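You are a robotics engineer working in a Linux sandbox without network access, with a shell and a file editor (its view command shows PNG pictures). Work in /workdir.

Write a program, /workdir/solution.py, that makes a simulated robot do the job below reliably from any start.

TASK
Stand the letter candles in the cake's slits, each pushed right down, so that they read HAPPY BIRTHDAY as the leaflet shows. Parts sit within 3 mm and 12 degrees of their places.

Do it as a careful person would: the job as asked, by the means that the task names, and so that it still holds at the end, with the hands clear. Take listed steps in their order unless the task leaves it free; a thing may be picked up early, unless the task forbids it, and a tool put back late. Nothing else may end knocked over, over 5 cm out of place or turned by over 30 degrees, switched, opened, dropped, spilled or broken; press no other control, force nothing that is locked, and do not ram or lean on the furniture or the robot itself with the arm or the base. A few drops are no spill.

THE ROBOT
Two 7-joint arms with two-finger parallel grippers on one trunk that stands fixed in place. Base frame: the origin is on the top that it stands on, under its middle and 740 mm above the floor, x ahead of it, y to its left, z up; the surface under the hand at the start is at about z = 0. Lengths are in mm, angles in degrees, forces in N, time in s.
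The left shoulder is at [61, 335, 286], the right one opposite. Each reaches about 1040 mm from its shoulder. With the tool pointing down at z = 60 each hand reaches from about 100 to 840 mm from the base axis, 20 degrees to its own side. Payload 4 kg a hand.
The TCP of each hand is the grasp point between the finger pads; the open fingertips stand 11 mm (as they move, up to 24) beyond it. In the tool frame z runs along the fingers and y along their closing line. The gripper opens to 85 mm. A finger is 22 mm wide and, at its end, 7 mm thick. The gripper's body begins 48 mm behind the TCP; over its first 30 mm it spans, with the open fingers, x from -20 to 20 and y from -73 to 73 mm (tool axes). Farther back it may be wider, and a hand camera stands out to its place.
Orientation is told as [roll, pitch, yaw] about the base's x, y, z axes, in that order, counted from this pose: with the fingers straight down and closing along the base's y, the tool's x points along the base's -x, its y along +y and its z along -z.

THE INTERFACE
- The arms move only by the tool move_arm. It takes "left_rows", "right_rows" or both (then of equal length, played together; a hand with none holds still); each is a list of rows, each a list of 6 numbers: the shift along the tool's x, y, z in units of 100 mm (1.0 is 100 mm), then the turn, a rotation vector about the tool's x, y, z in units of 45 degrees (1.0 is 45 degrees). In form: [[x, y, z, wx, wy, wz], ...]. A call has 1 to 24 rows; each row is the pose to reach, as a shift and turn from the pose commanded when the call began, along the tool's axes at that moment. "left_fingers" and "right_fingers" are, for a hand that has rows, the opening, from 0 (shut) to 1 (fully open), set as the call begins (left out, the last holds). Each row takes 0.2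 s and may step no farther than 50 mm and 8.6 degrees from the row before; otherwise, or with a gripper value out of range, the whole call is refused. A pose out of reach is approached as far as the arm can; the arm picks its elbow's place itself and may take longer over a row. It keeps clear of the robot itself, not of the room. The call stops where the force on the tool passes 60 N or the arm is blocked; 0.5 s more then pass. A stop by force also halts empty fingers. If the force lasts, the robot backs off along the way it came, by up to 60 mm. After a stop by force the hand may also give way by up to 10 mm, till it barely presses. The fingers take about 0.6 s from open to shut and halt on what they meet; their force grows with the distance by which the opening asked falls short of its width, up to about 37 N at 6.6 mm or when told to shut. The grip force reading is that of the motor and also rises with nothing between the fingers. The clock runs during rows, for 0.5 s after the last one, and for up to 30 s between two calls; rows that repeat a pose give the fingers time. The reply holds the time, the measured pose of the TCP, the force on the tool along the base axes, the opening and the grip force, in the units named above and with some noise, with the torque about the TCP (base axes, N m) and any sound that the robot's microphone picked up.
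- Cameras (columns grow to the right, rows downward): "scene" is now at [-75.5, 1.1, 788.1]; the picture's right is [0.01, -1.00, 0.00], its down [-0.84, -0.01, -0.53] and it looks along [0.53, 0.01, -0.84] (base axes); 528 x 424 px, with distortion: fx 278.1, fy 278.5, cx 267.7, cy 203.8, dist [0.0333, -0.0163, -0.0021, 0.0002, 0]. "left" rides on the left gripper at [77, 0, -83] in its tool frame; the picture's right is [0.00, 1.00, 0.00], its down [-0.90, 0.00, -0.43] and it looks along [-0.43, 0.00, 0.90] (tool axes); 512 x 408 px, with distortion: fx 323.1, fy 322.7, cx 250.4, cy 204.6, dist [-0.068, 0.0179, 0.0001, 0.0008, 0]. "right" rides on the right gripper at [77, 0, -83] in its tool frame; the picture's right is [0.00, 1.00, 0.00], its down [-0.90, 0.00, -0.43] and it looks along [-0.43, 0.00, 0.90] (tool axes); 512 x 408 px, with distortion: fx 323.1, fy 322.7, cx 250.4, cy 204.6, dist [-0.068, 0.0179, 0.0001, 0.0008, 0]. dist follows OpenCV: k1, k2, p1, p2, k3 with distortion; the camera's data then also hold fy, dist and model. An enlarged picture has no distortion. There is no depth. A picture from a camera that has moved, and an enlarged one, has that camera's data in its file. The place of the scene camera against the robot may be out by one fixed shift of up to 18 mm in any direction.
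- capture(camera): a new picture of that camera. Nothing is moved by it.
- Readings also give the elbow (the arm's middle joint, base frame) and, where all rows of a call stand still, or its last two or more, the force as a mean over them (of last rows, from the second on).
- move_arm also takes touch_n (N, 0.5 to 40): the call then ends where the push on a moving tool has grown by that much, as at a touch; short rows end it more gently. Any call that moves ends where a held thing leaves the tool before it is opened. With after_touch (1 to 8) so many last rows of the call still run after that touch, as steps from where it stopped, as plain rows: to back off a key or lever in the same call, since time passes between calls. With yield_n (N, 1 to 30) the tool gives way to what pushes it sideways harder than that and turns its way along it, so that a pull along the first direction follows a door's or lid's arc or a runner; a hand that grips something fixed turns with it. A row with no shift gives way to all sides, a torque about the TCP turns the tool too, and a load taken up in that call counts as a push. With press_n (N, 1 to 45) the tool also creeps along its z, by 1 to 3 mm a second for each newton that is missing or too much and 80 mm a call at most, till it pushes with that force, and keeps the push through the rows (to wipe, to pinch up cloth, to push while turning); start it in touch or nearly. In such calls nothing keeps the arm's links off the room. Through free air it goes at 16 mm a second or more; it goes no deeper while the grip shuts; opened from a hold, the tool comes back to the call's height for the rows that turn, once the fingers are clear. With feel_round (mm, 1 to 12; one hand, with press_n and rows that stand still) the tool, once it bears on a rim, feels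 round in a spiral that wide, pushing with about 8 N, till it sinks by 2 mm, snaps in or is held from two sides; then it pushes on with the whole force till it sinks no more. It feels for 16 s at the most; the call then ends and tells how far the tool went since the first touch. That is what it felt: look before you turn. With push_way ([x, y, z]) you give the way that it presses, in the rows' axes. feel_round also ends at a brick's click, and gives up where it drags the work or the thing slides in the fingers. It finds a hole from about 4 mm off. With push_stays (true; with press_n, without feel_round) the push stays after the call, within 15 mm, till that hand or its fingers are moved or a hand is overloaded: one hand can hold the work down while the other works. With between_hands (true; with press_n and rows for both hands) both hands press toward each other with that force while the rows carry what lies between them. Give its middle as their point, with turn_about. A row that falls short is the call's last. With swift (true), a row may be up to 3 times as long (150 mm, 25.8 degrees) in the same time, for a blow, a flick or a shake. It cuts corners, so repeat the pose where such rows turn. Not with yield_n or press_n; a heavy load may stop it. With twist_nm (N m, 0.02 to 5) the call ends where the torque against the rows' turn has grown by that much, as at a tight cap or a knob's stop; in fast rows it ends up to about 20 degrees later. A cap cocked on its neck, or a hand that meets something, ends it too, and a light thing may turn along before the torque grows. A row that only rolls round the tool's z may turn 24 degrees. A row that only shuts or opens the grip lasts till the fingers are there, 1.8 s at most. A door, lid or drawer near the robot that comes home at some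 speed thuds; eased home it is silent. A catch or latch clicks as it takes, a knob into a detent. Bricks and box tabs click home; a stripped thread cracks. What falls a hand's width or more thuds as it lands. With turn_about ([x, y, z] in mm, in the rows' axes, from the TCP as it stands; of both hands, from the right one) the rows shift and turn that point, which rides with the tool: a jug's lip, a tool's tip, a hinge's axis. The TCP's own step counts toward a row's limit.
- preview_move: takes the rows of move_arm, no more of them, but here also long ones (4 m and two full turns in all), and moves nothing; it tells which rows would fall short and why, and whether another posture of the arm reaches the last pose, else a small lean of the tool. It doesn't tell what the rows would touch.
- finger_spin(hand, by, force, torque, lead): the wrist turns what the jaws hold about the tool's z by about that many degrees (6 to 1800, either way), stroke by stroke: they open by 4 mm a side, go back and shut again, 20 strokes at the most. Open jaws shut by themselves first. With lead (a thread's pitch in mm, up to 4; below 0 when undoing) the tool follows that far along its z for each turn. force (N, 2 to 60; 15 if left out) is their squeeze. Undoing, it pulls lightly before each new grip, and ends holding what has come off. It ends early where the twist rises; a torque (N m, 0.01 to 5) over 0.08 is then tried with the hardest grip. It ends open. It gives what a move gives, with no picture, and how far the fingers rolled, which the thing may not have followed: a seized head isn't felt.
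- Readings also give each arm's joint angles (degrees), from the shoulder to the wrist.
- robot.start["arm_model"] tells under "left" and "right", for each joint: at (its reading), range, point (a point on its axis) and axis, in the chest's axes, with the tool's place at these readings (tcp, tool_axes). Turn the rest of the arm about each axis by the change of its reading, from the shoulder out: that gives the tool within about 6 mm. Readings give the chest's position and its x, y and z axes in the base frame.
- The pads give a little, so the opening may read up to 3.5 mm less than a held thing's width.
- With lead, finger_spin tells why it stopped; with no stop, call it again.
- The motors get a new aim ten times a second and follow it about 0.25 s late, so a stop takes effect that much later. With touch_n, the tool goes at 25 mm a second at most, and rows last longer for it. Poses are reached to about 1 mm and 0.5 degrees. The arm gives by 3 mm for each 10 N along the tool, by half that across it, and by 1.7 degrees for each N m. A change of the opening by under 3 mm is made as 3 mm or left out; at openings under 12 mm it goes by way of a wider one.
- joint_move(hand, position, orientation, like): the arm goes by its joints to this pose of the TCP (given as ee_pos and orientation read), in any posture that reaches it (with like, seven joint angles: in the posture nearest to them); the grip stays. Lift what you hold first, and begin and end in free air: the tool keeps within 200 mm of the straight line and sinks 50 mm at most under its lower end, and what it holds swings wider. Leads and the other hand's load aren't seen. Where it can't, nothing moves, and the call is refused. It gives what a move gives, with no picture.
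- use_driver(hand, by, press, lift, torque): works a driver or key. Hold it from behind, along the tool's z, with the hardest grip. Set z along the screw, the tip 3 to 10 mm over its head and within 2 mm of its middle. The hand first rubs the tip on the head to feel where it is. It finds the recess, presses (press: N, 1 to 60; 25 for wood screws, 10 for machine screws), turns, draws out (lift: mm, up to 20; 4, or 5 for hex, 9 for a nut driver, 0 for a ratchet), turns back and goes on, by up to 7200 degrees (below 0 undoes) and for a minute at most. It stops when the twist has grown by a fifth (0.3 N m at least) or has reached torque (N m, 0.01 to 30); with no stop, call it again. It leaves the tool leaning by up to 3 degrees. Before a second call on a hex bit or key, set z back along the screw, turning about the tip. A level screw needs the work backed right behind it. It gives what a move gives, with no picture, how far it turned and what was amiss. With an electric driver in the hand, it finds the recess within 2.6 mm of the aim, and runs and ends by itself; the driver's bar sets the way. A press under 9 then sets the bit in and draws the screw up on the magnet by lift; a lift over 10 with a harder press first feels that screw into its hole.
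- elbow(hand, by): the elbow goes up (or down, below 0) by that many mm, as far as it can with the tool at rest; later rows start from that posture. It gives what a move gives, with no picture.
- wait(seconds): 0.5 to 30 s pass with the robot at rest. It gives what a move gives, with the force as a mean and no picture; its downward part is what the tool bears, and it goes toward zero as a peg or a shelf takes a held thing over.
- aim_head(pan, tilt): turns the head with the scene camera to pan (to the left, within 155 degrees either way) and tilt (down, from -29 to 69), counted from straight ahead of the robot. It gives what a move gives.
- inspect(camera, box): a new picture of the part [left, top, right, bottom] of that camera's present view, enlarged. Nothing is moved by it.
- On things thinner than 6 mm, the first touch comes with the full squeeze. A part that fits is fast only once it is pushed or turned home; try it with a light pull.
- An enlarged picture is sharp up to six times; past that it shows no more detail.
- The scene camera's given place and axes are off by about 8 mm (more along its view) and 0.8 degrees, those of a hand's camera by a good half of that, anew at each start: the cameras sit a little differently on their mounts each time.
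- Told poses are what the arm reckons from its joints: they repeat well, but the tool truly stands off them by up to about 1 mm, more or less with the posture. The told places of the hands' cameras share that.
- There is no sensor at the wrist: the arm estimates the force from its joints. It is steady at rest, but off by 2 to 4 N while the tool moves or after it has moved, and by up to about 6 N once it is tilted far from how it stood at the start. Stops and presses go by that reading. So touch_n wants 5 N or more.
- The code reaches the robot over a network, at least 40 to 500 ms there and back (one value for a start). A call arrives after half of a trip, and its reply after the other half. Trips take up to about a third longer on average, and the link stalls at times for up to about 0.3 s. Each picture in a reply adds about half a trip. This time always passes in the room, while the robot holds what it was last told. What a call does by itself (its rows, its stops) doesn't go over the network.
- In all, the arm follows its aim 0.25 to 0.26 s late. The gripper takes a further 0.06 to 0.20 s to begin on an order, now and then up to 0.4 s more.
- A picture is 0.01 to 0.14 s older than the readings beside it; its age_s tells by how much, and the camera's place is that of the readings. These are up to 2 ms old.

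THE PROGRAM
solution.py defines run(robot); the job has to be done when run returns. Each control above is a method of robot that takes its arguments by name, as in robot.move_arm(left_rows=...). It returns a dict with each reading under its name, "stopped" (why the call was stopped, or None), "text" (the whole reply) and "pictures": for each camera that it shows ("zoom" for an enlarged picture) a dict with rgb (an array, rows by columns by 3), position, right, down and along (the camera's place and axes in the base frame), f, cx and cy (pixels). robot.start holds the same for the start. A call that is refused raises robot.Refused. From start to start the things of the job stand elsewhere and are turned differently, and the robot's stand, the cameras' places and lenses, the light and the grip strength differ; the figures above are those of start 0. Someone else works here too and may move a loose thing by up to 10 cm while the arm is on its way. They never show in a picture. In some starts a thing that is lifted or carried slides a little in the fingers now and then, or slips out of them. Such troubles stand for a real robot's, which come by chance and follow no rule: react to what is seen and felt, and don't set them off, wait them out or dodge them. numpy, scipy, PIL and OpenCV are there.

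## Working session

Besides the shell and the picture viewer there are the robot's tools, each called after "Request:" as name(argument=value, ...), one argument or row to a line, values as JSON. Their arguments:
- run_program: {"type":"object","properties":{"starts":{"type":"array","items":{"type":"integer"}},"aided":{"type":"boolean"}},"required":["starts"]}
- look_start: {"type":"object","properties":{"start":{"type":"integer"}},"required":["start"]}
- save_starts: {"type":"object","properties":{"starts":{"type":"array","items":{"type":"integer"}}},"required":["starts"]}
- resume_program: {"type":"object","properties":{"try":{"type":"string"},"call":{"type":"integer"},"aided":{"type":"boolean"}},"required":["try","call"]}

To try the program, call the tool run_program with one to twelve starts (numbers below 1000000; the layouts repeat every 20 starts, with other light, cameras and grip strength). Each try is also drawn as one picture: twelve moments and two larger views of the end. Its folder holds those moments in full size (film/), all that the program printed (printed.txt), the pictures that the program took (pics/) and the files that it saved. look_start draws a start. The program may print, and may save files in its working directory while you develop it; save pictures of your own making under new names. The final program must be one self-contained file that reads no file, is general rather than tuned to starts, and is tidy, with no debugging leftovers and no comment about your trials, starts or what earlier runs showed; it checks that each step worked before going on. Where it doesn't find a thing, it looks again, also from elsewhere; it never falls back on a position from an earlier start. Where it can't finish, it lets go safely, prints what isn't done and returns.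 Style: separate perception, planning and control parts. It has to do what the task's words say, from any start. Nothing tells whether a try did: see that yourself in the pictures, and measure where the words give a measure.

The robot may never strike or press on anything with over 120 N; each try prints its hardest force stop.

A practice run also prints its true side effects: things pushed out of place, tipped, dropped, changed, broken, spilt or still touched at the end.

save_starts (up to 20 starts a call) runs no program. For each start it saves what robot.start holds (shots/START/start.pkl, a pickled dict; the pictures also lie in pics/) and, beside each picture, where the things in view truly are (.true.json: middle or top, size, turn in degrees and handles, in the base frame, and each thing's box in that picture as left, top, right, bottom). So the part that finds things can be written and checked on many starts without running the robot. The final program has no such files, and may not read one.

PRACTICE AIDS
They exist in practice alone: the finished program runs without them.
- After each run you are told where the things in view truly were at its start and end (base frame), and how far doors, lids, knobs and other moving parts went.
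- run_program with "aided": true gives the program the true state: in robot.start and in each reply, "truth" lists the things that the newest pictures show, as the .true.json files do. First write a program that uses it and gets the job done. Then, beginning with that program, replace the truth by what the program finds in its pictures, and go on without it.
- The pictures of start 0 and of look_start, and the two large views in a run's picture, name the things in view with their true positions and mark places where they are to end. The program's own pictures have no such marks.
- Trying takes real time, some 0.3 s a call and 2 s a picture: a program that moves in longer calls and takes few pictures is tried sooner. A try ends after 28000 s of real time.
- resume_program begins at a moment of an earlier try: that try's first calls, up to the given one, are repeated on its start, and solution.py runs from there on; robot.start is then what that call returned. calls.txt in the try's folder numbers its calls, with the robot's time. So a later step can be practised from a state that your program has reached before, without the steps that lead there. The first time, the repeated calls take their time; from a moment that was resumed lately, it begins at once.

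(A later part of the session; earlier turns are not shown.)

View /workdir/my/hands0.png

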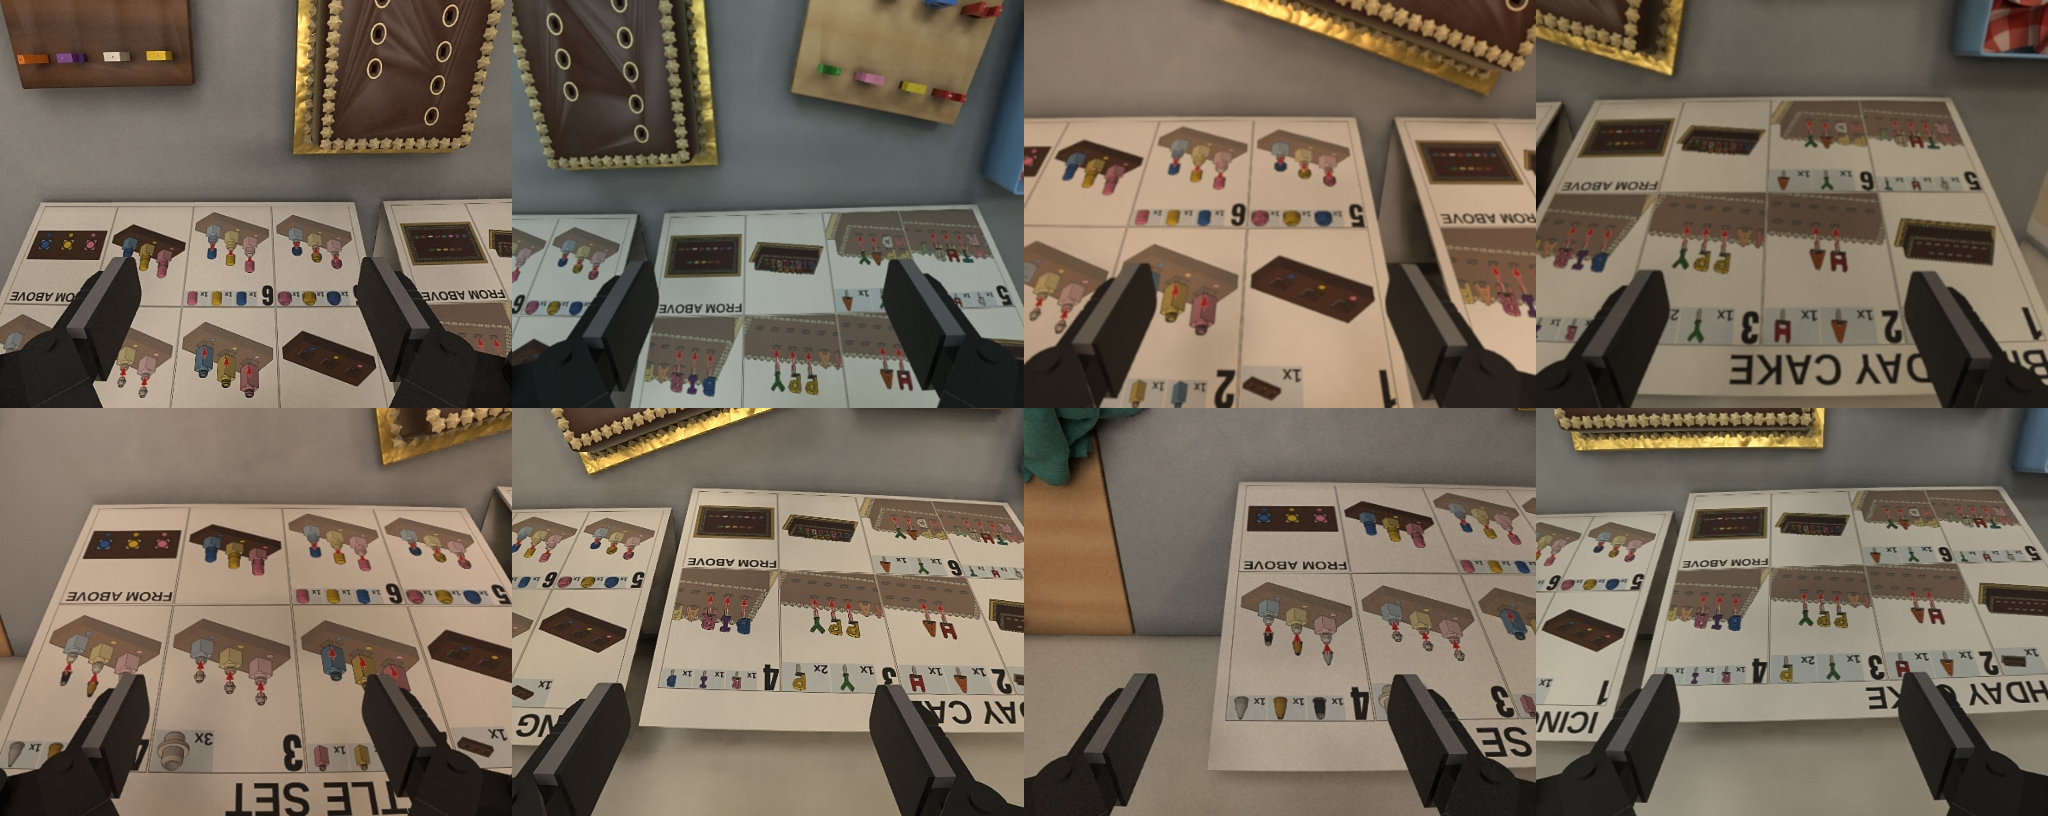

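```bash
cd /workdir; cat > base.py <<'EOF'
import numpy as np, cv2, pickle, time
from scipy.spatial.transform import Rotation as Rot
R0=np.diag([-1.,1.,-1.])
def rot(rpy): return Rot.from_euler('xyz',rpy,degrees=True).as_matrix()@R0
class B:
    def __init__(s,robot):
        s.r=robot; s.last=robot.start
    def pose(s,h): return np.array(s.last[h+'_ee_pos'],float), rot(s.last[h+'_orientation'])
    def up(s,rep):
        if 'left_ee_pos' in rep: s.last=rep
        return rep
    def go(s,h,p,R,fingers=None,step=45,**kw):
        while True:
            p0,Rc=s.pose(h)
            d=Rc.T@(np.array(p,float)-p0); w=Rot.from_matrix(Rc.T@R).as_rotvec(degrees=True)
            n=max(1,int(np.ceil(max(np.linalg.norm(d)/step,np.linalg.norm(w)/8))))
            rows=[list(np.r_[d/100,w/45]*(i/n)) for i in range(1,min(n,24)+1)]
            a={h+'_rows':[[float(x) for x in r] for r in rows]}
            if fingers is not None: a[h+'_fingers']=fingers
            t=time.time()
            rep=s.up(s.r.move_arm(**a,**kw))
            print('go',h,np.round(p,1),'->',rep[h+'_ee_pos'],rep[h+'_orientation'],'J',rep[h+'_joint angles'],'F',rep[h+'_contact_force'],'gap',rep[h+'_finger_gap'],rep[h+'_finger_force'],'t',rep['time'],rep['stopped'],list(rep.get('pictures',{})),round(time.time()-t,2))
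            if n<=24 or rep['stopped']: return rep
EOF
cat > e1.py <<'EOF'
def run(robot):
    b=B(robot)
    print(robot.start['truth'])
    b.go('left',[300,400,330],rot([0,0,0]))
    b.go('right',[300,-400,330],rot([0,0,0]))
    print(b.last['text']); print(b.last.keys())
    t=time.time()
    rep=robot.inspect(camera='scene',box=[128,85,272,185]); print(rep['text'],rep.keys(),time.time()-t)
    print({k:(v if k!='rgb' else v.shape) for k,v in rep['pictures']['zoom'].items()})
    robot.inspect(camera='scene',box=[135,190,225,260])
    robot.inspect(camera='scene',box=[330,190,420,260])
    robot.inspect(camera='scene',box=[215,170,335,255])
    b.go('left',[430,207,260],rot([0,-30,0]))
    rep=robot.capture(camera='left'); print(rep['text'],rep.keys())
    for box in ([0,60,256,264],[256,60,512,264],[0,200,256,404],[256,200,512,404]):
        robot.inspect(camera='left',box=box)
    b.go('left',[270,290,130],rot([0,-30,0]))
    robot.capture(camera='left')
    robot.inspect(camera='left',box=[106,60,406,300])
    b.go('right',[270,-320,130],rot([0,-30,0]))
    robot.capture(camera='right')
    robot.inspect(camera='right',box=[106,60,406,300])
    b.go('right',[300,-320,200],rot([0,0,0]))
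    b.go('right',[450,-11,200],rot([0,0,0]))
    rep=robot.capture(camera='right')
    print(rep.get('truth'))
    robot.inspect(camera='right',box=[156,20,356,180])
    for y in (30,60,90,120,150,180,150,120,90,60,30,0,-30,-60,-90,-120,-150,-180):
        b.go('right',[400,-11,200],rot([0,0,y]))
EOF
cat base.py e1.py > solution.py
```

```text
(no output)
```

Request:
run_program(
  starts=[0],
  aided=true,
)

```text
start 0: the program ran to its end; ended at 43 s after 40 calls; force stops 0; side effects: none; picture: runs/003_start0/film.png
truly, at the start (base frame, mm): birthday cake middle [407.0, -11.0, 34.0], turned -85.0 degrees; red letter candle middle [387.0, 341.0, 34.0], turned -92.0 degrees; yellow letter candle middle [386.0, 297.0, 34.0], turned -92.0 degrees; pink letter candle middle [384.0, 253.0, 34.0], turned -92.0 degrees; green letter candle middle [383.0, 209.0, 34.0], turned -92.0 degrees; red letter candle middle [307.0, 343.0, 34.0], turned -92.0 degrees; blue letter candle middle [306.0, 299.0, 34.0], turned -92.0 degrees; orange letter candle middle [304.0, 256.0, 34.0], turned -92.0 degrees; yellow letter candle middle [393.0, -268.0, 34.0], turned -102.0 degrees; white letter candle middle [384.0, -312.0, 34.0], turned -102.0 degrees; purple letter candle middle [375.0, -355.0, 34.0], turned -102.0 degrees; orange letter candle middle [366.0, -398.0, 34.0], turned -102.0 degrees; teal letter candle middle [315.0, -252.0, 34.0], turned -102.0 degrees; green letter candle middle [306.0, -295.0, 34.0], turned -102.0 degrees; candle leaflet middle [637.0, 207.0, 133.0], turned -90.0 degrees; beech candle block middle [345.0, 276.0, 14.0], turned -92.0 degrees
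truly, at the end (base frame, mm): birthday cake middle [407.0, -11.0, 34.0], turned -85.0 degrees; red letter candle middle [387.0, 341.0, 34.0], turned -92.0 degrees; yellow letter candle middle [386.0, 297.0, 34.0], turned -92.0 degrees; pink letter candle middle [384.0, 253.0, 34.0], turned -92.0 degrees; green letter candle middle [383.0, 209.0, 34.0], turned -92.0 degrees; red letter candle middle [307.0, 343.0, 34.0], turned -92.0 degrees; blue letter candle middle [306.0, 299.0, 34.0], turned -92.0 degrees; orange letter candle middle [304.0, 256.0, 34.0], turned -92.0 degrees; yellow letter candle middle [393.0, -268.0, 34.0], turned -102.0 degrees; white letter candle middle [384.0, -312.0, 34.0], turned -102.0 degrees; purple letter candle middle [375.0, -355.0, 34.0], turned -102.0 degrees; orange letter candle middle [366.0, -398.0, 34.0], turned -102.0 degrees; teal letter candle middle [315.0, -252.0, 34.0], turned -102.0 degrees; green letter candle middle [306.0, -295.0, 34.0], turned -102.0 degrees; beech candle block middle [345.0, 276.0, 14.0], turned -92.0 degrees; candle leaflet middle [637.0, 207.0, 133.0], turned -90.0 degrees
.2 None [] 2.27
go right [400 -11 200] -> [396.7, -10.9, 199.1] [-0.3, -0.1, 100.8] J [9.4, 80.9, -118.1, 91.4, 79.4, 117.4, 175.3] F [0.9, 0.5, 0.6] gap 85.2 0.0 t 25.5 None [] 1.43
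go right [400 -11 200] -> [396.9, -10.9, 199.4] [-0.4, 0.0, 100.8] J [9.4, 80.8, -118.0, 91.3, 79.4, 117.4, 175.3] F [0.8, 0.6, 0.8] gap 85.2 0.1 t 26.3 None [] 0.88
go right [400 -11 200] -> [395.3, -10.9, 199.3] [-0.4, 0.0, 101.3] J [9.4, 80.8, -118.1, 91.6, 79.2, 117.4, 175.5] F [0.7, -0.6, 1.5] gap 85.2 0.1 t 27.1 None [] 0.94
go right [400 -11 200] -> [394.4, -11.0, 198.3] [-0.7, 0.0, 101.6] J [9.5, 80.8, -117.9, 92.1, 79.3, 117.2, 175.4] F [0.3, -1.2, 1.0] gap 85.2 0.1 t 27.9 None [] 0.93
go right [400 -11 200] -> [393.7, -11.6, 198.6] [-0.7, 0.0, 101.6] J [9.4, 80.7, -118.0, 92.2, 79.2, 117.2, 175.2] F [0.6, -1.2, 0.2] gap 85.2 0.1 t 28.8 None [] 1.53
go right [400 -11 200] -> [399.9, -11.1, 200.5] [0.0, 0.2, 90.3] J [6.7, 75.6, -110.8, 90.3, 74.5, 110.2, 167.9] F [0.0, -0.7, -0.5] gap 85.2 0.0 t 29.8 None [] 1.15
go right [400 -11 200] -> [399.9, -10.5, 199.8] [0.0, -0.3, 59.9] J [3.8, 67.6, -100.4, 90.5, 67.3, 99.2, 141.7] F [0.0, -0.2, 2.7] gap 85.2 0.0 t 31.2 None [] 1.63
go right [400 -11 200] -> [399.8, -11.2, 200.1] [0.1, 0.2, 30.0] J [3.2, 64.5, -96.4, 90.1, 64.2, 95.8, 113.8] F [1.3, -1.3, -0.5] gap 85.2 0.1 t 32.6 None [] 1.59
go right [400 -11 200] -> [400.1, -11.2, 199.7] [-0.2, 0.1, -0.1] J [2.9, 60.9, -91.6, 90.1, 60.8, 91.5, 86.1] F [-0.5, -1.4, -0.6] gap 85.2 0.0 t 34.0 None [] 1.79
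go right [400 -11 200] -> [400.1, -10.8, 200.1] [0.1, -0.2, -30.0] J [2.7, 57.0, -86.7, 90.4, 57.2, 87.1, 58.7] F [0.5, -1.1, -0.1] gap 85.2 0.0 t 35.5 None [] 2.35
go right [400 -11 200] -> [399.7, -10.5, 200.1] [0.3, -0.1, -60.1] J [3.1, 52.7, -81.0, 90.5, 52.7, 82.5, 31.9] F [1.4, 1.3, -0.5] gap 85.2 0.0 t 36.9 None [] 1.55
go right [400 -11 200] -> [400.1, -11.9, 199.1] [-0.2, -0.1, -89.7] J [4.0, 48.7, -74.5, 90.2, 47.5, 78.4, 6.6] F [0.3, 0.8, 0.1] gap 85.2 0.0 t 38.3 None [] 1.56
go right [400 -11 200] -> [400.3, -10.2, 200.8] [-0.3, 0.0, -120.4] J [5.7, 44.4, -67.6, 90.0, 41.9, 74.4, -19.6] F [-1.7, -0.7, -1.6] gap 85.2 0.0 t 39.7 None [] 1.64
go right [400 -11 200] -> [399.6, -11.4, 200.3] [0.0, 0.3, -149.7] J [7.9, 40.5, -60.6, 90.8, 37.0, 70.6, -45.0] F [0.3, 0.2, 1.0] gap 85.2 0.0 t 41.1 None [] 2.24
go right [400 -11 200] -> [400.3, -11.3, 199.9] [-0.1, -0.1, 179.9] J [11.1, 37.4, -53.0, 90.5, 31.3, 68.1, -70.5] F [-0.5, 0.6, 0.2] gap 85.2 0.0 t 42.7 None [] 1.5
```

```bash
cd /workdir; ls runs/003_start0 runs/003_start0/pics; cut -c1-600 runs/003_start0/printed.txt | head -70; head -20 runs/003_start0/calls.txt | cut -c1-200
```

```text
runs/003_start0:
calls.txt
film
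film.png
pics
printed.txt
solution.py

runs/003_start0/pics:
000_left.json
000_left.png
000_right.json
000_right.png
000_scene.json
000_scene.png
004_zoom.json
004_zoom.png
005_zoom.json
005_zoom.png
006_zoom.json
006_zoom.png
007_zoom.json
007_zoom.png
009_left.json
009_left.png
010_zoom.json
010_zoom.png
011_zoom.json
011_zoom.png
012_zoom.json
012_zoom.png
013_zoom.json
013_zoom.png
016_left.json
016_left.png
017_zoom.json
017_zoom.png
019_right.json
019_right.png
020_zoom.json
020_zoom.png
024_right.json
024_right.png
025_zoom.json
025_zoom.png
[{'name': 'birthday cake', 'centre': [407.0, -11.0, 34.0], 'size': [320.0, 200.0, 68.0], 'yaw': -85.0, 'tilt': 0, 'foot_top_z': [0.0, 68.0]}, {'name': 'red letter candle', 'centre': [387.0, 341.0, 34.0], 'size': [21.0, 8.0, 52.0], 'yaw': -92.0, 'tilt': 0, 'foot_top_z': [8.0, 60.0]}, {'name': 'yellow letter candle', 'centre': [386.0, 297.0, 34.0], 'size': [21.0, 8.0, 52.0], 'yaw': -92.0, 'tilt': 0, 'foot_top_z': [8.0, 60.0]}, {'name': 'pink letter candle', 'centre': [384.0, 253.0, 34.0], 'size': [22.0, 8.0, 52.0], 'yaw': -92.0, 'tilt': 0, 'foot_top_z': [8.0, 60.0]}, {'name': 'green letter candl
go left [300 400 330] -> [300.2, 400.6, 329.5] [-0.2, -0.2, 0.0] J [52.8, -18.0, 51.7, 110.8, 14.0, 80.7, 175.2] F [0.5, 0.3, -0.7] gap 85.2 0.0 t 3.6 None [] 3.57
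go right [ 300 -400  330] -> [300.9, -399.4, 330.0] [-0.1, 0.0, 0.2] J [-98.7, 29.6, -117.0, 108.1, 26.2, 86.8, 156.9] F [-0.5, 0.5, 0.5] gap 85.2 0.1 t 6.3 None [] 2.75
time: 6.3
left_ee_pos: [300.6, 400.1, 329.7]
left_orientation: [0.1, -0.1, 0.1]
left_contact_force: [0.7, 0.5, -0.7]
left_moment: [0.05, 0.09, -0.22]
left_finger_gap: 85.2
left_finger_force: 0.0
left_joint angles: [52.7, -17.7, 51.4, 110.8, 14.0, 80.7, 175.1]
left_elbow: [-8.1, 432.9, 687.8]
right_ee_pos: [300.9, -399.4, 330.0]
right_orientation: [-0.1, 0.0, 0.2]
right_contact_force: [-0.5, 0.5, 0.5]
right_moment: [-0.06, -0.05, -0.05]
right_finger_gap: 85.2
right_finger_force: 0.1
right_joint angles: [-98.7, 29.6, -117.0, 108.1, 26.2, 86.8, 156.9]
right_elbow: [15.1, -528.8, 654.0]
right joints allow a turn about the tool's z of: [360.0, -60.0]
chest position: [0.0, -0.1, 285.9]
chest axes: [[1.0, 0.0, 0.0], [0.0, 1.0, 0.0], [0.0, 0.0, 1.0]]
head pan, tilt: [0.8, 57.7]
dict_keys(['stopped', 'text', 'time', 'left_ee_pos', 'left_orientation', 'left_contact_force', 'left_moment', 'left_finger_gap', 'left_finger_force', 'left_joint angles', 'left_elbow', 'right_ee_pos', 'right_orientation', 'right_contact_force', 'right_moment', 'right_finger_gap', 'right_finger_force', 'right_joint angles', 'right_elbow', "right joints allow a turn about the tool's z of", 'chest position', 'chest axes', 'head pan, tilt', 'truth', 'pictures'])
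3.69 times; it has an f, cx and cy of its own dict_keys(['stopped', 'text', '3.69 times; it has an f, cx and cy of its own', 'truth', 'pictures']) 1.5091595649719238
{'position': array([-75.5,   1.1, 788.1]), 'right': array([ 0.0139, -0.9999,  0.    ]), 'down': array([-0.8448, -0.0117, -0.5349]), 'along': array([ 0.5348,  0.0074, -0.8449]), 'f': 1026.7, 'cx': 512.0, 'cy': 463.8, 'age_s': 0.033, 'rgb': (425, 528, 3)}
go left [430 207 260] -> [428.9, 206.3, 259.4] [-0.1, -29.7, 0.0] J [65.0, -2.9, 34.4, 126.9, 30.5, 32.9, 127.3] F [1.1, 1.3, 0.9] gap 85.2 0.1 t 8.9 None [] 2.23
taken dict_keys(['stopped', 'text', 'taken', 'truth', 'pictures'])
go left [270 290 130] -> [354.6, 245.7, 199.4] [-0.3, -29.9, -0.1] J [36.4, -6.2, 5.9, 145.0, 46.4, 20.8, 108.8] F [1.6, -0.5, -0.4] gap 85.2 0.1 t 11.9 None [] 2.45
go right [ 270 -320  130] -> [280.3, -347.9, 199.7] [0.0, -19.4, 0.1] J [-99.0, 37.4, -129.7, 144.9, 50.0, 53.8, 118.6] F [1.6, -0.1, 1.1] gap 85.2 0.0 t 15.4 None [] 3.4
go right [ 300 -320  200] -> [300.4, -320.1, 199.8] [0.0, 0.0, 0.1] J [-70.3, 32.2, -100.6, 127.9, 35.7, 63.7, 130.3] F [1.2, -0.6, 0.3] gap 85.2 0.0 t 17.0 None [] 1.28
go right [450 -11 200] -> [451.3, -11.2, 199.8] [-0.3, 0.0, -0.2] J [7.4, 46.0, -61.4, 82.1, 40.7, 76.1, 108.6] F [3.2, -1.1, 1.4] gap 85.2 0.1 t 19.2 None [] 3.0
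[{'name': 'birthday cake', 'centre': [407.0, -11.0, 34.0], 'size': [320.0, 200.0, 68.0], 'yaw': -85.0, 'tilt': 0, 'foot_top_z': [0.0, 68.0]}, {'name': 'red letter candle', 'centre': [387.0, 341.0, 34.0], 'size': [21.0, 8.0, 52.0], 'yaw': -92.0, 'tilt': 0, 'foot_top_z': [8.0, 60.0]}, {'name': 'yellow letter candle', 'centre': [386.0, 297.0, 34.0], 'size': [21.0, 8.0, 52.0], 'yaw': -92.0, 'tilt': 0, 'foot_top_z': [8.0, 60.0]}, {'name': 'pink letter candle', 'centre': [384.0, 253.0, 34.0], 'size': [22.0, 8.0, 52.0], 'yaw': -92.0, 'tilt': 0, 'foot_top_z': [8.0, 60.0]}, {'name': 'green letter candl
go right [400 -11 200] -> [400.4, -11.5, 200.4] [0.1, -0.2, 30.0] J [4.8, 45.5, -69.9, 90.5, 43.9, 75.2, 129.1] F [1.7, 0.8, -1.1] gap 85.2 0.0 t 21.3 None [] 1.78
go right [400 -11 200] -> [400.0, -11.6, 200.3] [0.3, -0.2, 60.0] J [3.1, 50.2, -77.3, 90.4, 49.4, 79.7, 154.8] F [2.1, -1.3, 0.3] gap 85.2 0.0 t 22.7 None [] 1.39
go right [400 -11 200] -> [399.0, -10.3, 199.8] [-0.1, 0.2, 90.0] J [3.2, 61.6, -92.6, 90.2, 61.6, 92.4, 175.4] F [0.4, 0.1, 1.4] gap 85.2 0.1 t 24.2 None [] 2.27
go right [400 -11 200] -> [396.7, -10.9, 199.1] [-0.3, -0.1, 100.8] J [9.4, 80.9, -118.1, 91.4, 79.4, 117.4, 175.3] F [0.9, 0.5, 0.6] gap 85.2 0.0 t 25.5 None [] 1.43
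go right [400 -11 200] -> [396.9, -10.9, 199.4] [-0.4, 0.0, 100.8] J [9.4, 80.8, -118.0, 91.3, 79.4, 117.4, 175.3] F [0.8, 0.6, 0.8] gap 85.2 0.1 t 26.3 None [] 0.88
go right [400 -11 200] -> [395.3, -10.9, 199.3] [-0.4, 0.0, 101.3] J [9.4, 80.8, -118.1, 91.6, 79.2, 117.4, 175.5] F [0.7, -0.6, 1.5] gap 85.2 0.1 t 27.1 None [] 0.94
go right [400 -11 200] -> [394.4, -11.0, 198.3] [-0.7, 0.0, 101.6] J [9.5, 80.8, -117.9, 92.1, 79.3, 117.2, 175.4] F [0.3, -1.2, 1.0] gap 85.2 0.1 t 27.9 None [] 0.93
go right [400 -11 200] -> [393.7, -11.6, 198.6] [-0.7, 0.0, 101.6] J [9.4, 80.7, -118.0, 92.2, 79.2, 117.2, 175.2] F [0.6, -1.2, 0.2] gap 85.2 0.1 t 28.8 None [] 1.53
go right [400 -11 200] -> [399.9, -11.1, 200.5] [0.0, 0.2, 90.3] J [6.7, 75.6, -110.8, 90.3, 74.5, 110.2, 167.9] F [0.0, -0.7, -0.5] gap 85.2 0.0 t 29.8 None [] 1.15
go right [400 -11 200] -> [399.9, -10.5, 199.8] [0.0, -0.3, 59.9] J [3.8, 67.6, -100.4, 90.5, 67.3, 99.2, 141.7] F [0.0, -0.2, 2.7] gap 85.2 0.0 t 31.2 None [] 1.63
go right [400 -11 200] -> [399.8, -11.2, 200.1] [0.1, 0.2, 30.0] J [3.2, 64.5, -96.4, 90.1, 64.2, 95.8, 113.8] F [1.3, -1.3, -0.5] gap 85.2 0.1 t 32.6 None [] 1.59
go right [400 -11 200] -> [400.1, -11.2, 199.7] [-0.2, 0.1, -0.1] J [2.9, 60.9, -91.6, 90.1, 60.8, 91.5, 86.1] F [-0.5, -1.4, -0.6] gap 85.2 0.0 t 34.0 None [] 1.79
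go right [400 -11 200] -> [400.1, -10.8, 200.1] [0.1, -0.2, -30.0] J [2.7, 57.0, -86.7, 90.4, 57.2, 87.1, 58.7] F [0.5, -1.1, -0.1] gap 85.2 0.0 t 35.5 None [] 2.35
go right [400 -11 200] -> [399.7, -10.5, 200.1] [0.3, -0.1, -60.1] J [3.1, 52.7, -81.0, 90.5, 52.7, 82.5, 31.9] F [1.4, 1.3, -0.5] gap 85.2 0.0 t 36.9 None [] 1.55
go right [400 -11 200] -> [400.1, -11.9, 199.1] [-0.2, -0.1, -89.7] J [4.0, 48.7, -74.5, 90.2, 47.5, 78.4, 6.6] F [0.3, 0.8, 0.1] gap 85.2 0.0 t 38.3 None [] 1.56
go right [400 -11 200] -> [400.3, -10.2, 200.8] [-0.3, 0.0, -120.4] J [5.7, 44.4, -67.6, 90.0, 41.9, 74.4, -19.6] F [-1.7, -0.7, -1.6] gap 85.2 0.0 t 39.7 None [] 1.64
go right [400 -11 200] -> [399.6, -11.4, 200.3] [0.0, 0.3, -149.7] J [7.9, 40.5, -60.6, 90.8, 37.0, 70.6, -45.0] F [0.3, 0.2, 1.0] gap 85.2 0.0 t 41.1 None [] 2.24
go right [400 -11 200] -> [400.3, -11.3, 199.9] [-0.1, -0.1, 179.9] J [11.1, 37.4, -53.0, 90.5, 31.3, 68.1, -70.5] F [-0.5, 0.6, 0.2] gap 85.2 0.0 t 42.7 None [] 1.5
1 3.6 s move_arm
2 6.3 s move_arm
3 6.4 s inspect
4 6.6 s inspect
5 6.8 s inspect
6 7.0 s inspect
7 8.9 s move_arm
8 9.0 s capture
9 9.2 s inspect
10 9.3 s inspect
11 9.5 s inspect
12 9.7 s inspect
13 11.9 s move_arm
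14 12.0 s capture
15 12.2 s inspect
16 15.4 s move_arm
17 15.5 s capture
18 15.7 s inspect
19 17.0 s move_arm
20 19.2 s move_arm
```

View /workdir/runs/003_start0/film.png

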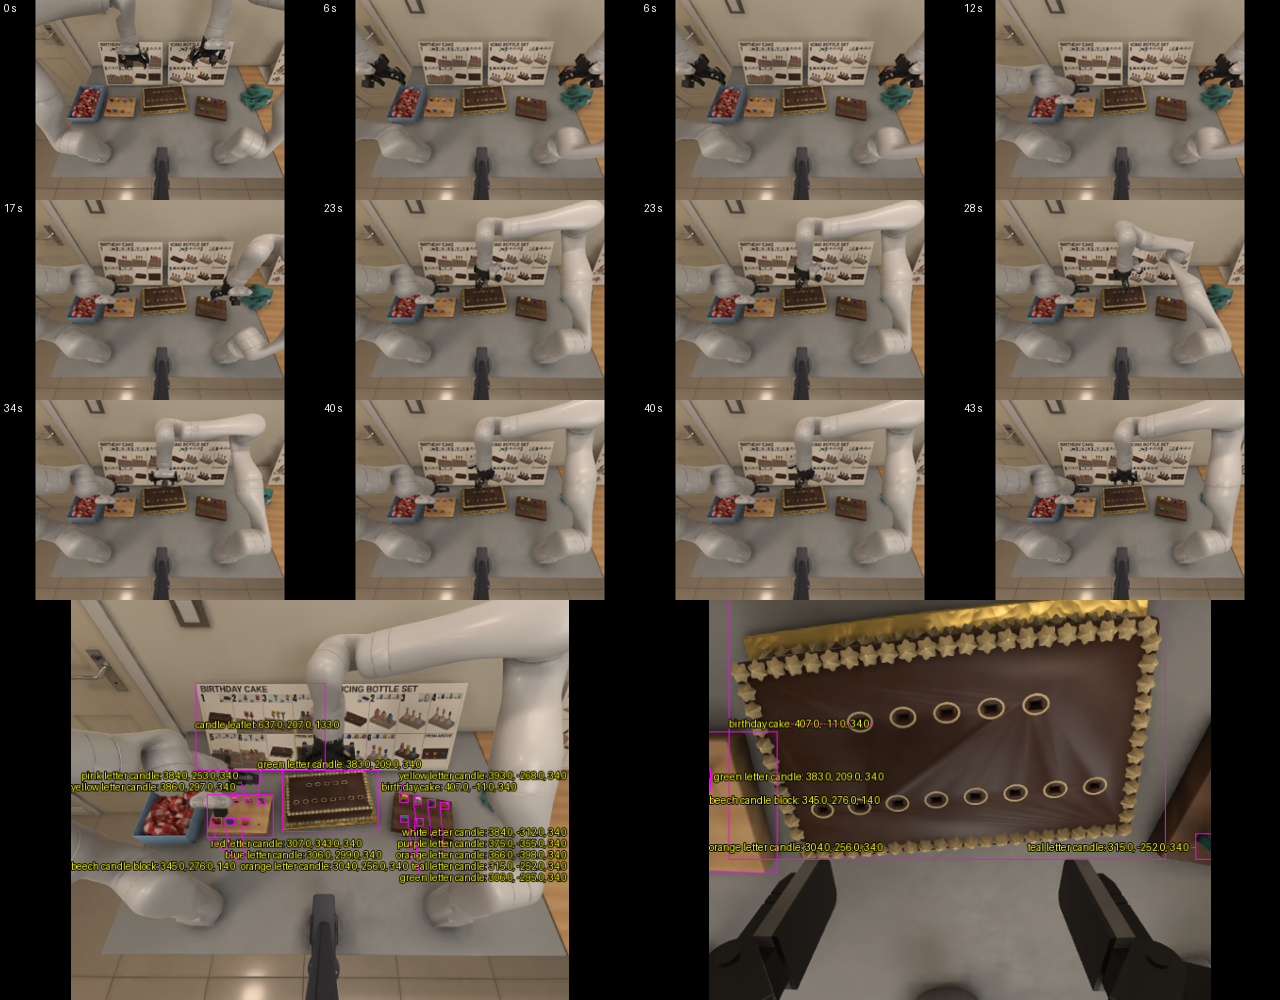

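```bash
cd /workdir; cat > mont.py <<'EOF'
import sys, cv2, numpy as np
def mont(ims, out, cols=3, labels=None):
    h=max(i.shape[0] for i in ims); w=max(i.shape[1] for i in ims)
    rows=(len(ims)+cols-1)//cols
    M=np.zeros((rows*h,cols*w,3),np.uint8)
    for k,i in enumerate(ims):
        y,x=k//cols*h,k%cols*w
        M[y:y+i.shape[0],x:x+i.shape[1]]=i
        if labels: cv2.putText(M,str(labels[k]),(x+3,y+14),0,0.5,(0,255,255),1)
    cv2.imwrite(out,M)
if __name__=='__main__':
    out=sys.argv[1]; cols=int(sys.argv[2])
    mont([cv2.imread(f) for f in sys.argv[3:]],out,cols,[f.split('/')[-1][:-4] for f in sys.argv[3:]])
EOF
P=runs/003_start0/pics; python3 mont.py my/a.png 3 $P/004_zoom.png $P/005_zoom.png $P/006_zoom.png $P/007_zoom.png $P/017_zoom.png $P/020_zoom.png $P/016_left.png $P/024_right.png $P/025_zoom.png
python3 -c "
import cv2,numpy as np
P='runs/003_start0/pics/'
ims=[cv2.imread(P+f'0{i}_zoom.png') for i in (10,11,12,13)]
im=np.vstack([np.hstack(ims[:2]),np.hstack(ims[2:])])[::-1,::-1]
cv2.imwrite('my/b.png',cv2.resize(im,None,fx=1.5,fy=1.5,interpolation=cv2.INTER_CUBIC))"
```

```text
(no output)
```

View /workdir/my/a.png

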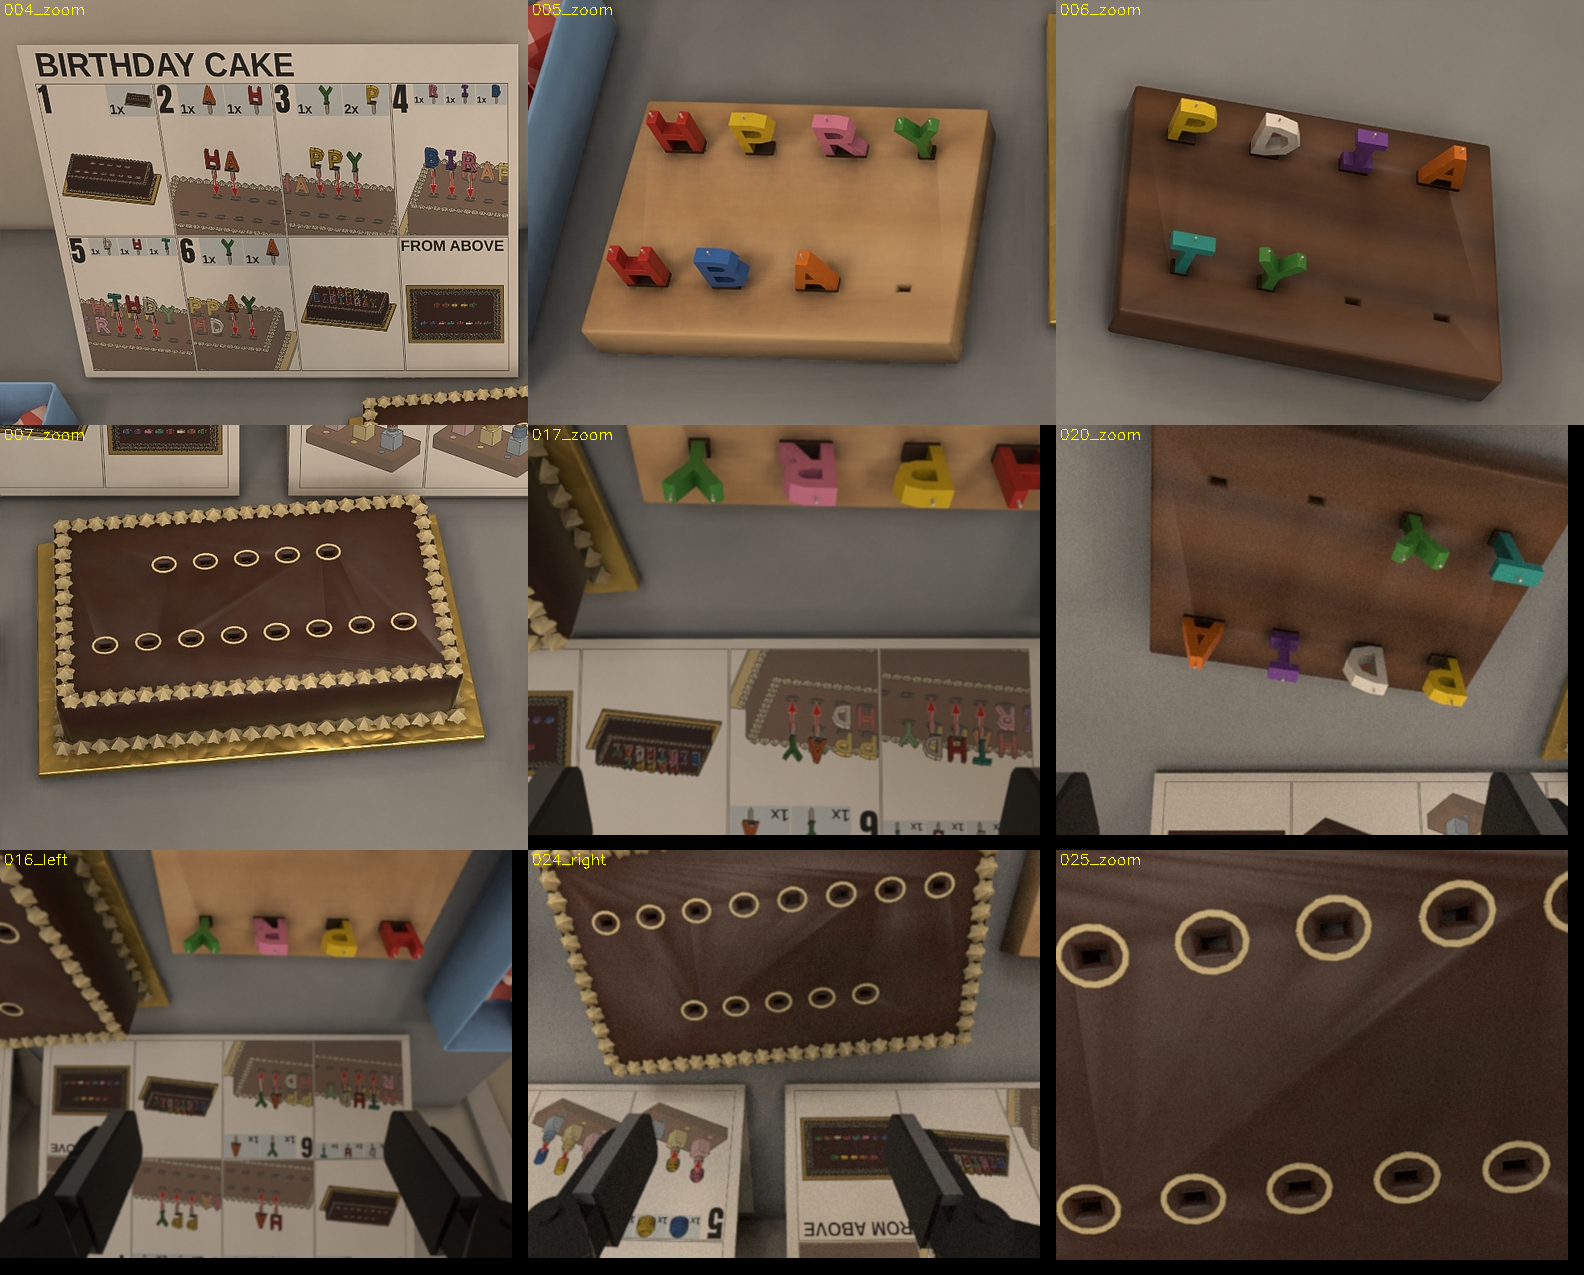

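View /workdir/my/b.png

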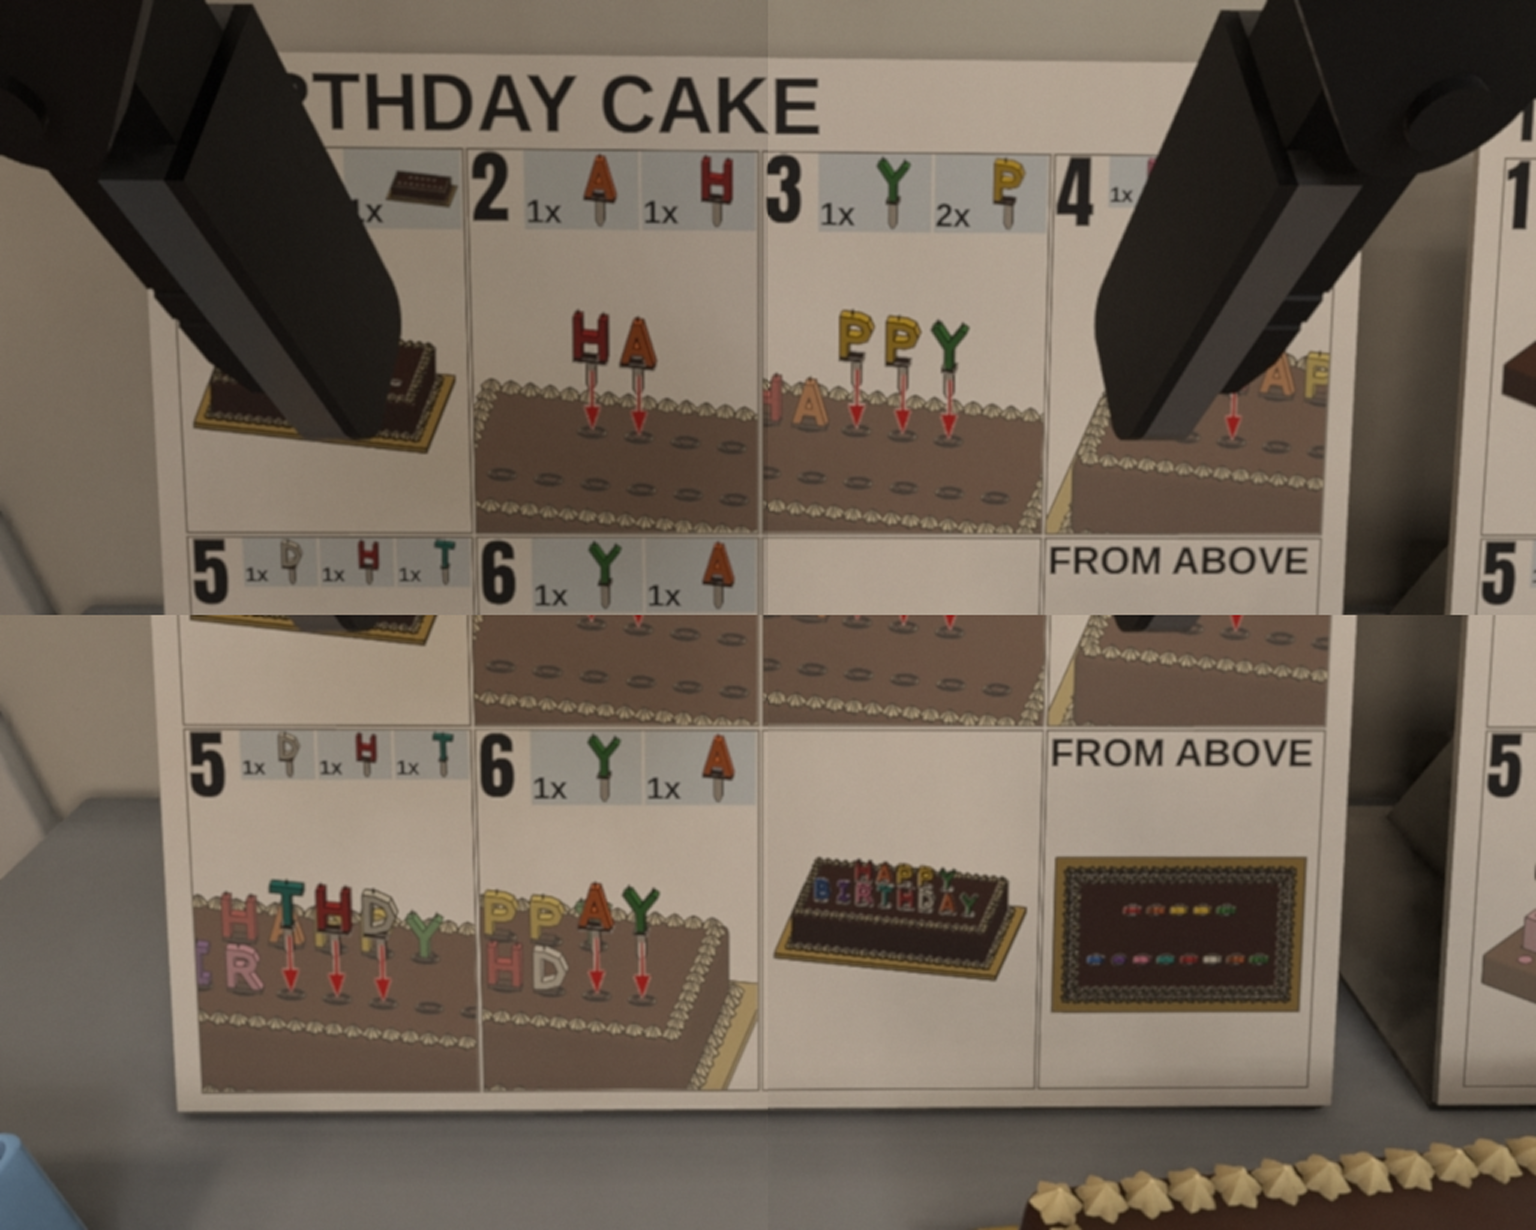

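```bash
cd /workdir; cat >> base.py <<'EOF'
    def shot(s,cam,tag,box=None):
        rep=s.r.capture(camera=cam) if box is None else s.r.inspect(camera=cam,box=box)
        p=dict(list(rep['pictures'].values())[0]); p['tag']=tag; p['cam']=cam; p['box']=box
        p['read']={k:v for k,v in s.last.items() if k not in('pictures','text','truth')}
        p['truth']=rep.get('truth')
        s.n=getattr(s,'n',0)+1
        pickle.dump(p,open(f'shot{s.n:03d}_{tag}.pkl','wb'))
        return p
    def settle(s,h,p,R,**kw):
        s.go(h,p,R,**kw); return s.go(h,p,R)
EOF
cat > e2.py <<'EOF'
def run(robot):
    b=B(robot)
    b.go('right',[400,-330,280],rot([0,0,-60]))
    c=np.array([407,-11,0])
    for rpy,z,back in (([0,0,0],200,40),([0,0,-45],180,40),([0,0,-90],170,20),([0,0,-135],200,20),([0,0,-180],170,20),([0,-20,-180],170,20),([20,0,-180],170,20),([0,0,-225],200,20),([0,0,-270],150,20),([-20,0,-135],170,20)):
        R=rot(rpy)
        b.go('left',c+[0,0,z]-R[:,0]*back,R)
        b.shot('left','cal')
    b.go('left',[380,280,200],rot([0,0,-92]))
    b.shot('left','blk')
    p=np.array([387,341,0.]); R=rot([0,0,-92])
    b.go('left',p+[0,0,110],R,fingers=0.35)
    b.shot('left','above')
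    b.shot('left','abovez',[186,150,316,254])
    b.go('left',p+[0,0,80],R)
    b.go('left',p+[0,0,80],R)
    b.shot('left','above2')
    b.go('left',p+[0,0,80],R,fingers=0)
    b.shot('left','shut')
    b.shot('scene','shut',[125,170,213,241])
    b.go('left',p+[0,0,80],R,fingers=0.3)
    b.settle('left',p+[0,0,58],R)
    b.shot('left','down')
    b.go('left',p+[0,0,58],R,fingers=0)
    b.go('left',p+[0,0,58],R)
    b.shot('left','grip')
    b.shot('scene','grip',[125,170,213,241])
    for z in (60,63,67,72,78,90):
        b.go('left',p+[0,0,z],R)
    b.go('left',p+[0,0,150],R)
    b.shot('left','held')
    b.shot('left','heldz',[186,200,316,304])
    b.shot('scene','held',[115,150,203,221])
    b.go('left',[430,130,200],rot([0,0,-90]))
    b.go('right',[430,-60,200],rot([0,0,0]))
    b.go('left',[430,130,200],rot([0,0,0]))
    b.go('right',[430,-30,150],rot([0,-50,90]))
    b.shot('right','other')
    b.shot('left','held')
    b.shot('scene','held')
EOF
cat base.py e2.py > solution.py
```

```text
(no output)
```

Request:
run_program(
  starts=[0],
  aided=true,
)

```text
start 0: the program ran to its end; ended at 49 s after 57 calls; force stops 0; side effects: none; picture: runs/004_start0/film.png
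truly, at the start (base frame, mm): birthday cake middle [407.0, -11.0, 34.0], turned -85.0 degrees; red letter candle middle [387.0, 341.0, 34.0], turned -92.0 degrees; yellow letter candle middle [386.0, 297.0, 34.0], turned -92.0 degrees; pink letter candle middle [384.0, 253.0, 34.0], turned -92.0 degrees; green letter candle middle [383.0, 209.0, 34.0], turned -92.0 degrees; red letter candle middle [307.0, 343.0, 34.0], turned -92.0 degrees; blue letter candle middle [306.0, 299.0, 34.0], turned -92.0 degrees; orange letter candle middle [304.0, 256.0, 34.0], turned -92.0 degrees; yellow letter candle middle [393.0, -268.0, 34.0], turned -102.0 degrees; white letter candle middle [384.0, -312.0, 34.0], turned -102.0 degrees; purple letter candle middle [375.0, -355.0, 34.0], turned -102.0 degrees; orange letter candle middle [366.0, -398.0, 34.0], turned -102.0 degrees; teal letter candle middle [315.0, -252.0, 34.0], turned -102.0 degrees; green letter candle middle [306.0, -295.0, 34.0], turned -102.0 degrees; candle leaflet middle [637.0, 207.0, 133.0], turned -90.0 degrees; beech candle block middle [345.0, 276.0, 14.0], turned -92.0 degrees
truly, at the end (base frame, mm): birthday cake middle [407.0, -11.0, 34.0], turned -85.0 degrees; red letter candle middle [387.0, 341.0, 34.0], turned -92.0 degrees; yellow letter candle middle [386.0, 297.0, 34.0], turned -92.0 degrees; pink letter candle middle [384.0, 253.0, 34.0], turned -92.0 degrees; green letter candle middle [383.0, 209.0, 34.0], turned -92.0 degrees; red letter candle middle [307.0, 343.0, 34.0], turned -92.0 degrees; blue letter candle middle [306.0, 299.0, 34.0], turned -92.0 degrees; orange letter candle middle [304.0, 256.0, 34.0], turned -92.0 degrees; yellow letter candle middle [393.0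, -268.0, 34.0], turned -102.0 degrees; white letter candle middle [384.0, -312.0, 34.0], turned -102.0 degrees; purple letter candle middle [375.0, -355.0, 34.0], turned -102.0 degrees; orange letter candle middle [366.0, -398.0, 34.0], turned -102.0 degrees; teal letter candle middle [315.0, -252.0, 34.0], turned -102.0 degrees; green letter candle middle [306.0, -295.0, 34.0], turned -102.0 degrees; candle leaflet middle [637.0, 207.0, 133.0], turned -90.0 degrees; beech candle block middle [345.0, 276.0, 14.0], turned -92.0 degrees
8.7] [0.8, 0.8, -91.0] J [-33.6, 88.4, -123.6, 123.7, 69.2, 117.2, 175.6] F [1.0, 1.3, 0.5] gap 26.0 0.0 t 26.6 None [] 0.91
go left [387. 341.  58.] -> [375.4, 305.4, 129.1] [0.8, 0.8, -90.4] J [-34.3, 89.5, -122.8, 124.5, 70.3, 117.0, 175.6] F [1.2, -0.7, 0.0] gap 26.0 0.2 t 27.4 None [] 0.97
go left [387. 341.  58.] -> [375.7, 306.3, 125.5] [0.8, 0.8, -90.4] J [-34.4, 90.0, -122.4, 124.9, 70.9, 117.0, 175.7] F [0.5, -0.3, 1.3] gap 0.0 29.5 t 28.9 None [] 1.56
go left [387. 341.  58.] -> [375.0, 308.1, 120.8] [0.8, 0.8, -90.4] J [-34.5, 91.0, -122.5, 125.3, 71.5, 117.5, 175.6] F [0.6, -0.1, 1.7] gap 0.0 29.2 t 29.7 None [] 1.11
go left [387. 341.  60.] -> [374.0, 309.1, 116.8] [1.3, 0.8, -90.4] J [-34.8, 91.4, -122.3, 126.3, 72.0, 117.3, 175.4] F [0.9, -0.3, 0.2] gap 0.0 29.7 t 30.9 None [] 1.06
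go left [387. 341.  63.] -> [374.0, 310.0, 113.7] [1.3, 0.8, -90.4] J [-34.9, 91.8, -122.0, 126.5, 72.5, 117.3, 175.5] F [1.0, -0.8, -0.3] gap 0.0 30.2 t 31.7 None [] 0.95
go left [387. 341.  67.] -> [374.1, 310.9, 110.9] [1.3, 0.8, -90.4] J [-35.1, 92.2, -121.8, 126.7, 72.9, 117.3, 175.7] F [0.1, 0.4, -0.4] gap 0.0 30.1 t 32.5 None [] 0.91
go left [387. 341.  72.] -> [373.1, 312.6, 108.2] [1.3, 0.8, -90.0] J [-35.4, 92.5, -121.5, 127.1, 73.2, 117.2, 175.3] F [1.8, 0.1, -0.7] gap 0.0 29.8 t 33.3 None [] 0.94
go left [387. 341.  78.] -> [373.0, 313.6, 106.2] [1.3, 0.8, -89.9] J [-35.6, 92.8, -121.4, 127.2, 73.4, 117.2, 175.5] F [1.6, -0.2, 0.0] gap 0.0 29.3 t 34.1 None [] 0.98
go left [387. 341.  90.] -> [373.1, 313.5, 106.3] [1.3, 0.8, -89.9] J [-35.6, 92.8, -121.4, 127.2, 73.4, 117.2, 175.5] F [1.6, -0.1, 0.0] gap 0.0 29.8 t 35.0 None [] 0.95
go left [387. 341. 150.] -> [373.1, 315.0, 108.5] [1.3, 0.8, -89.9] J [-35.8, 92.5, -121.6, 127.1, 73.1, 117.3, 175.7] F [0.7, 0.4, -0.3] gap 0.0 29.7 t 35.8 None [] 1.74
go left [430 130 200] -> [429.0, 129.1, 199.6] [0.0, 0.4, -89.9] J [-10.8, 75.3, -113.2, 99.2, 70.8, 110.0, 175.2] F [-0.3, 1.1, 0.5] gap 0.0 30.2 t 38.1 None [] 2.46
go right [430 -60 200] -> [430.7, -60.6, 200.5] [0.1, -0.2, -0.1] J [0.6, 38.8, -59.2, 92.3, 35.3, 69.2, 112.7] F [1.6, -0.7, 1.7] gap 85.2 0.1 t 41.1 None [] 3.6
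go left [430 130 200] -> [431.0, 130.5, 199.9] [-0.3, 0.0, 0.1] J [-16.4, 61.3, -97.2, 99.1, 60.5, 91.6, 94.8] F [0.2, -0.6, -0.8] gap 0.0 29.5 t 44.1 None [] 4.53
go right [430 -30 150] -> [429.9, -30.9, 153.1] [3.2, -47.5, 82.9] J [-31.0, 93.5, -107.1, 119.5, 85.8, 59.1, 175.4] F [-0.5, 0.6, -0.9] gap 85.2 0.1 t 48.7 None [] 5.81
```

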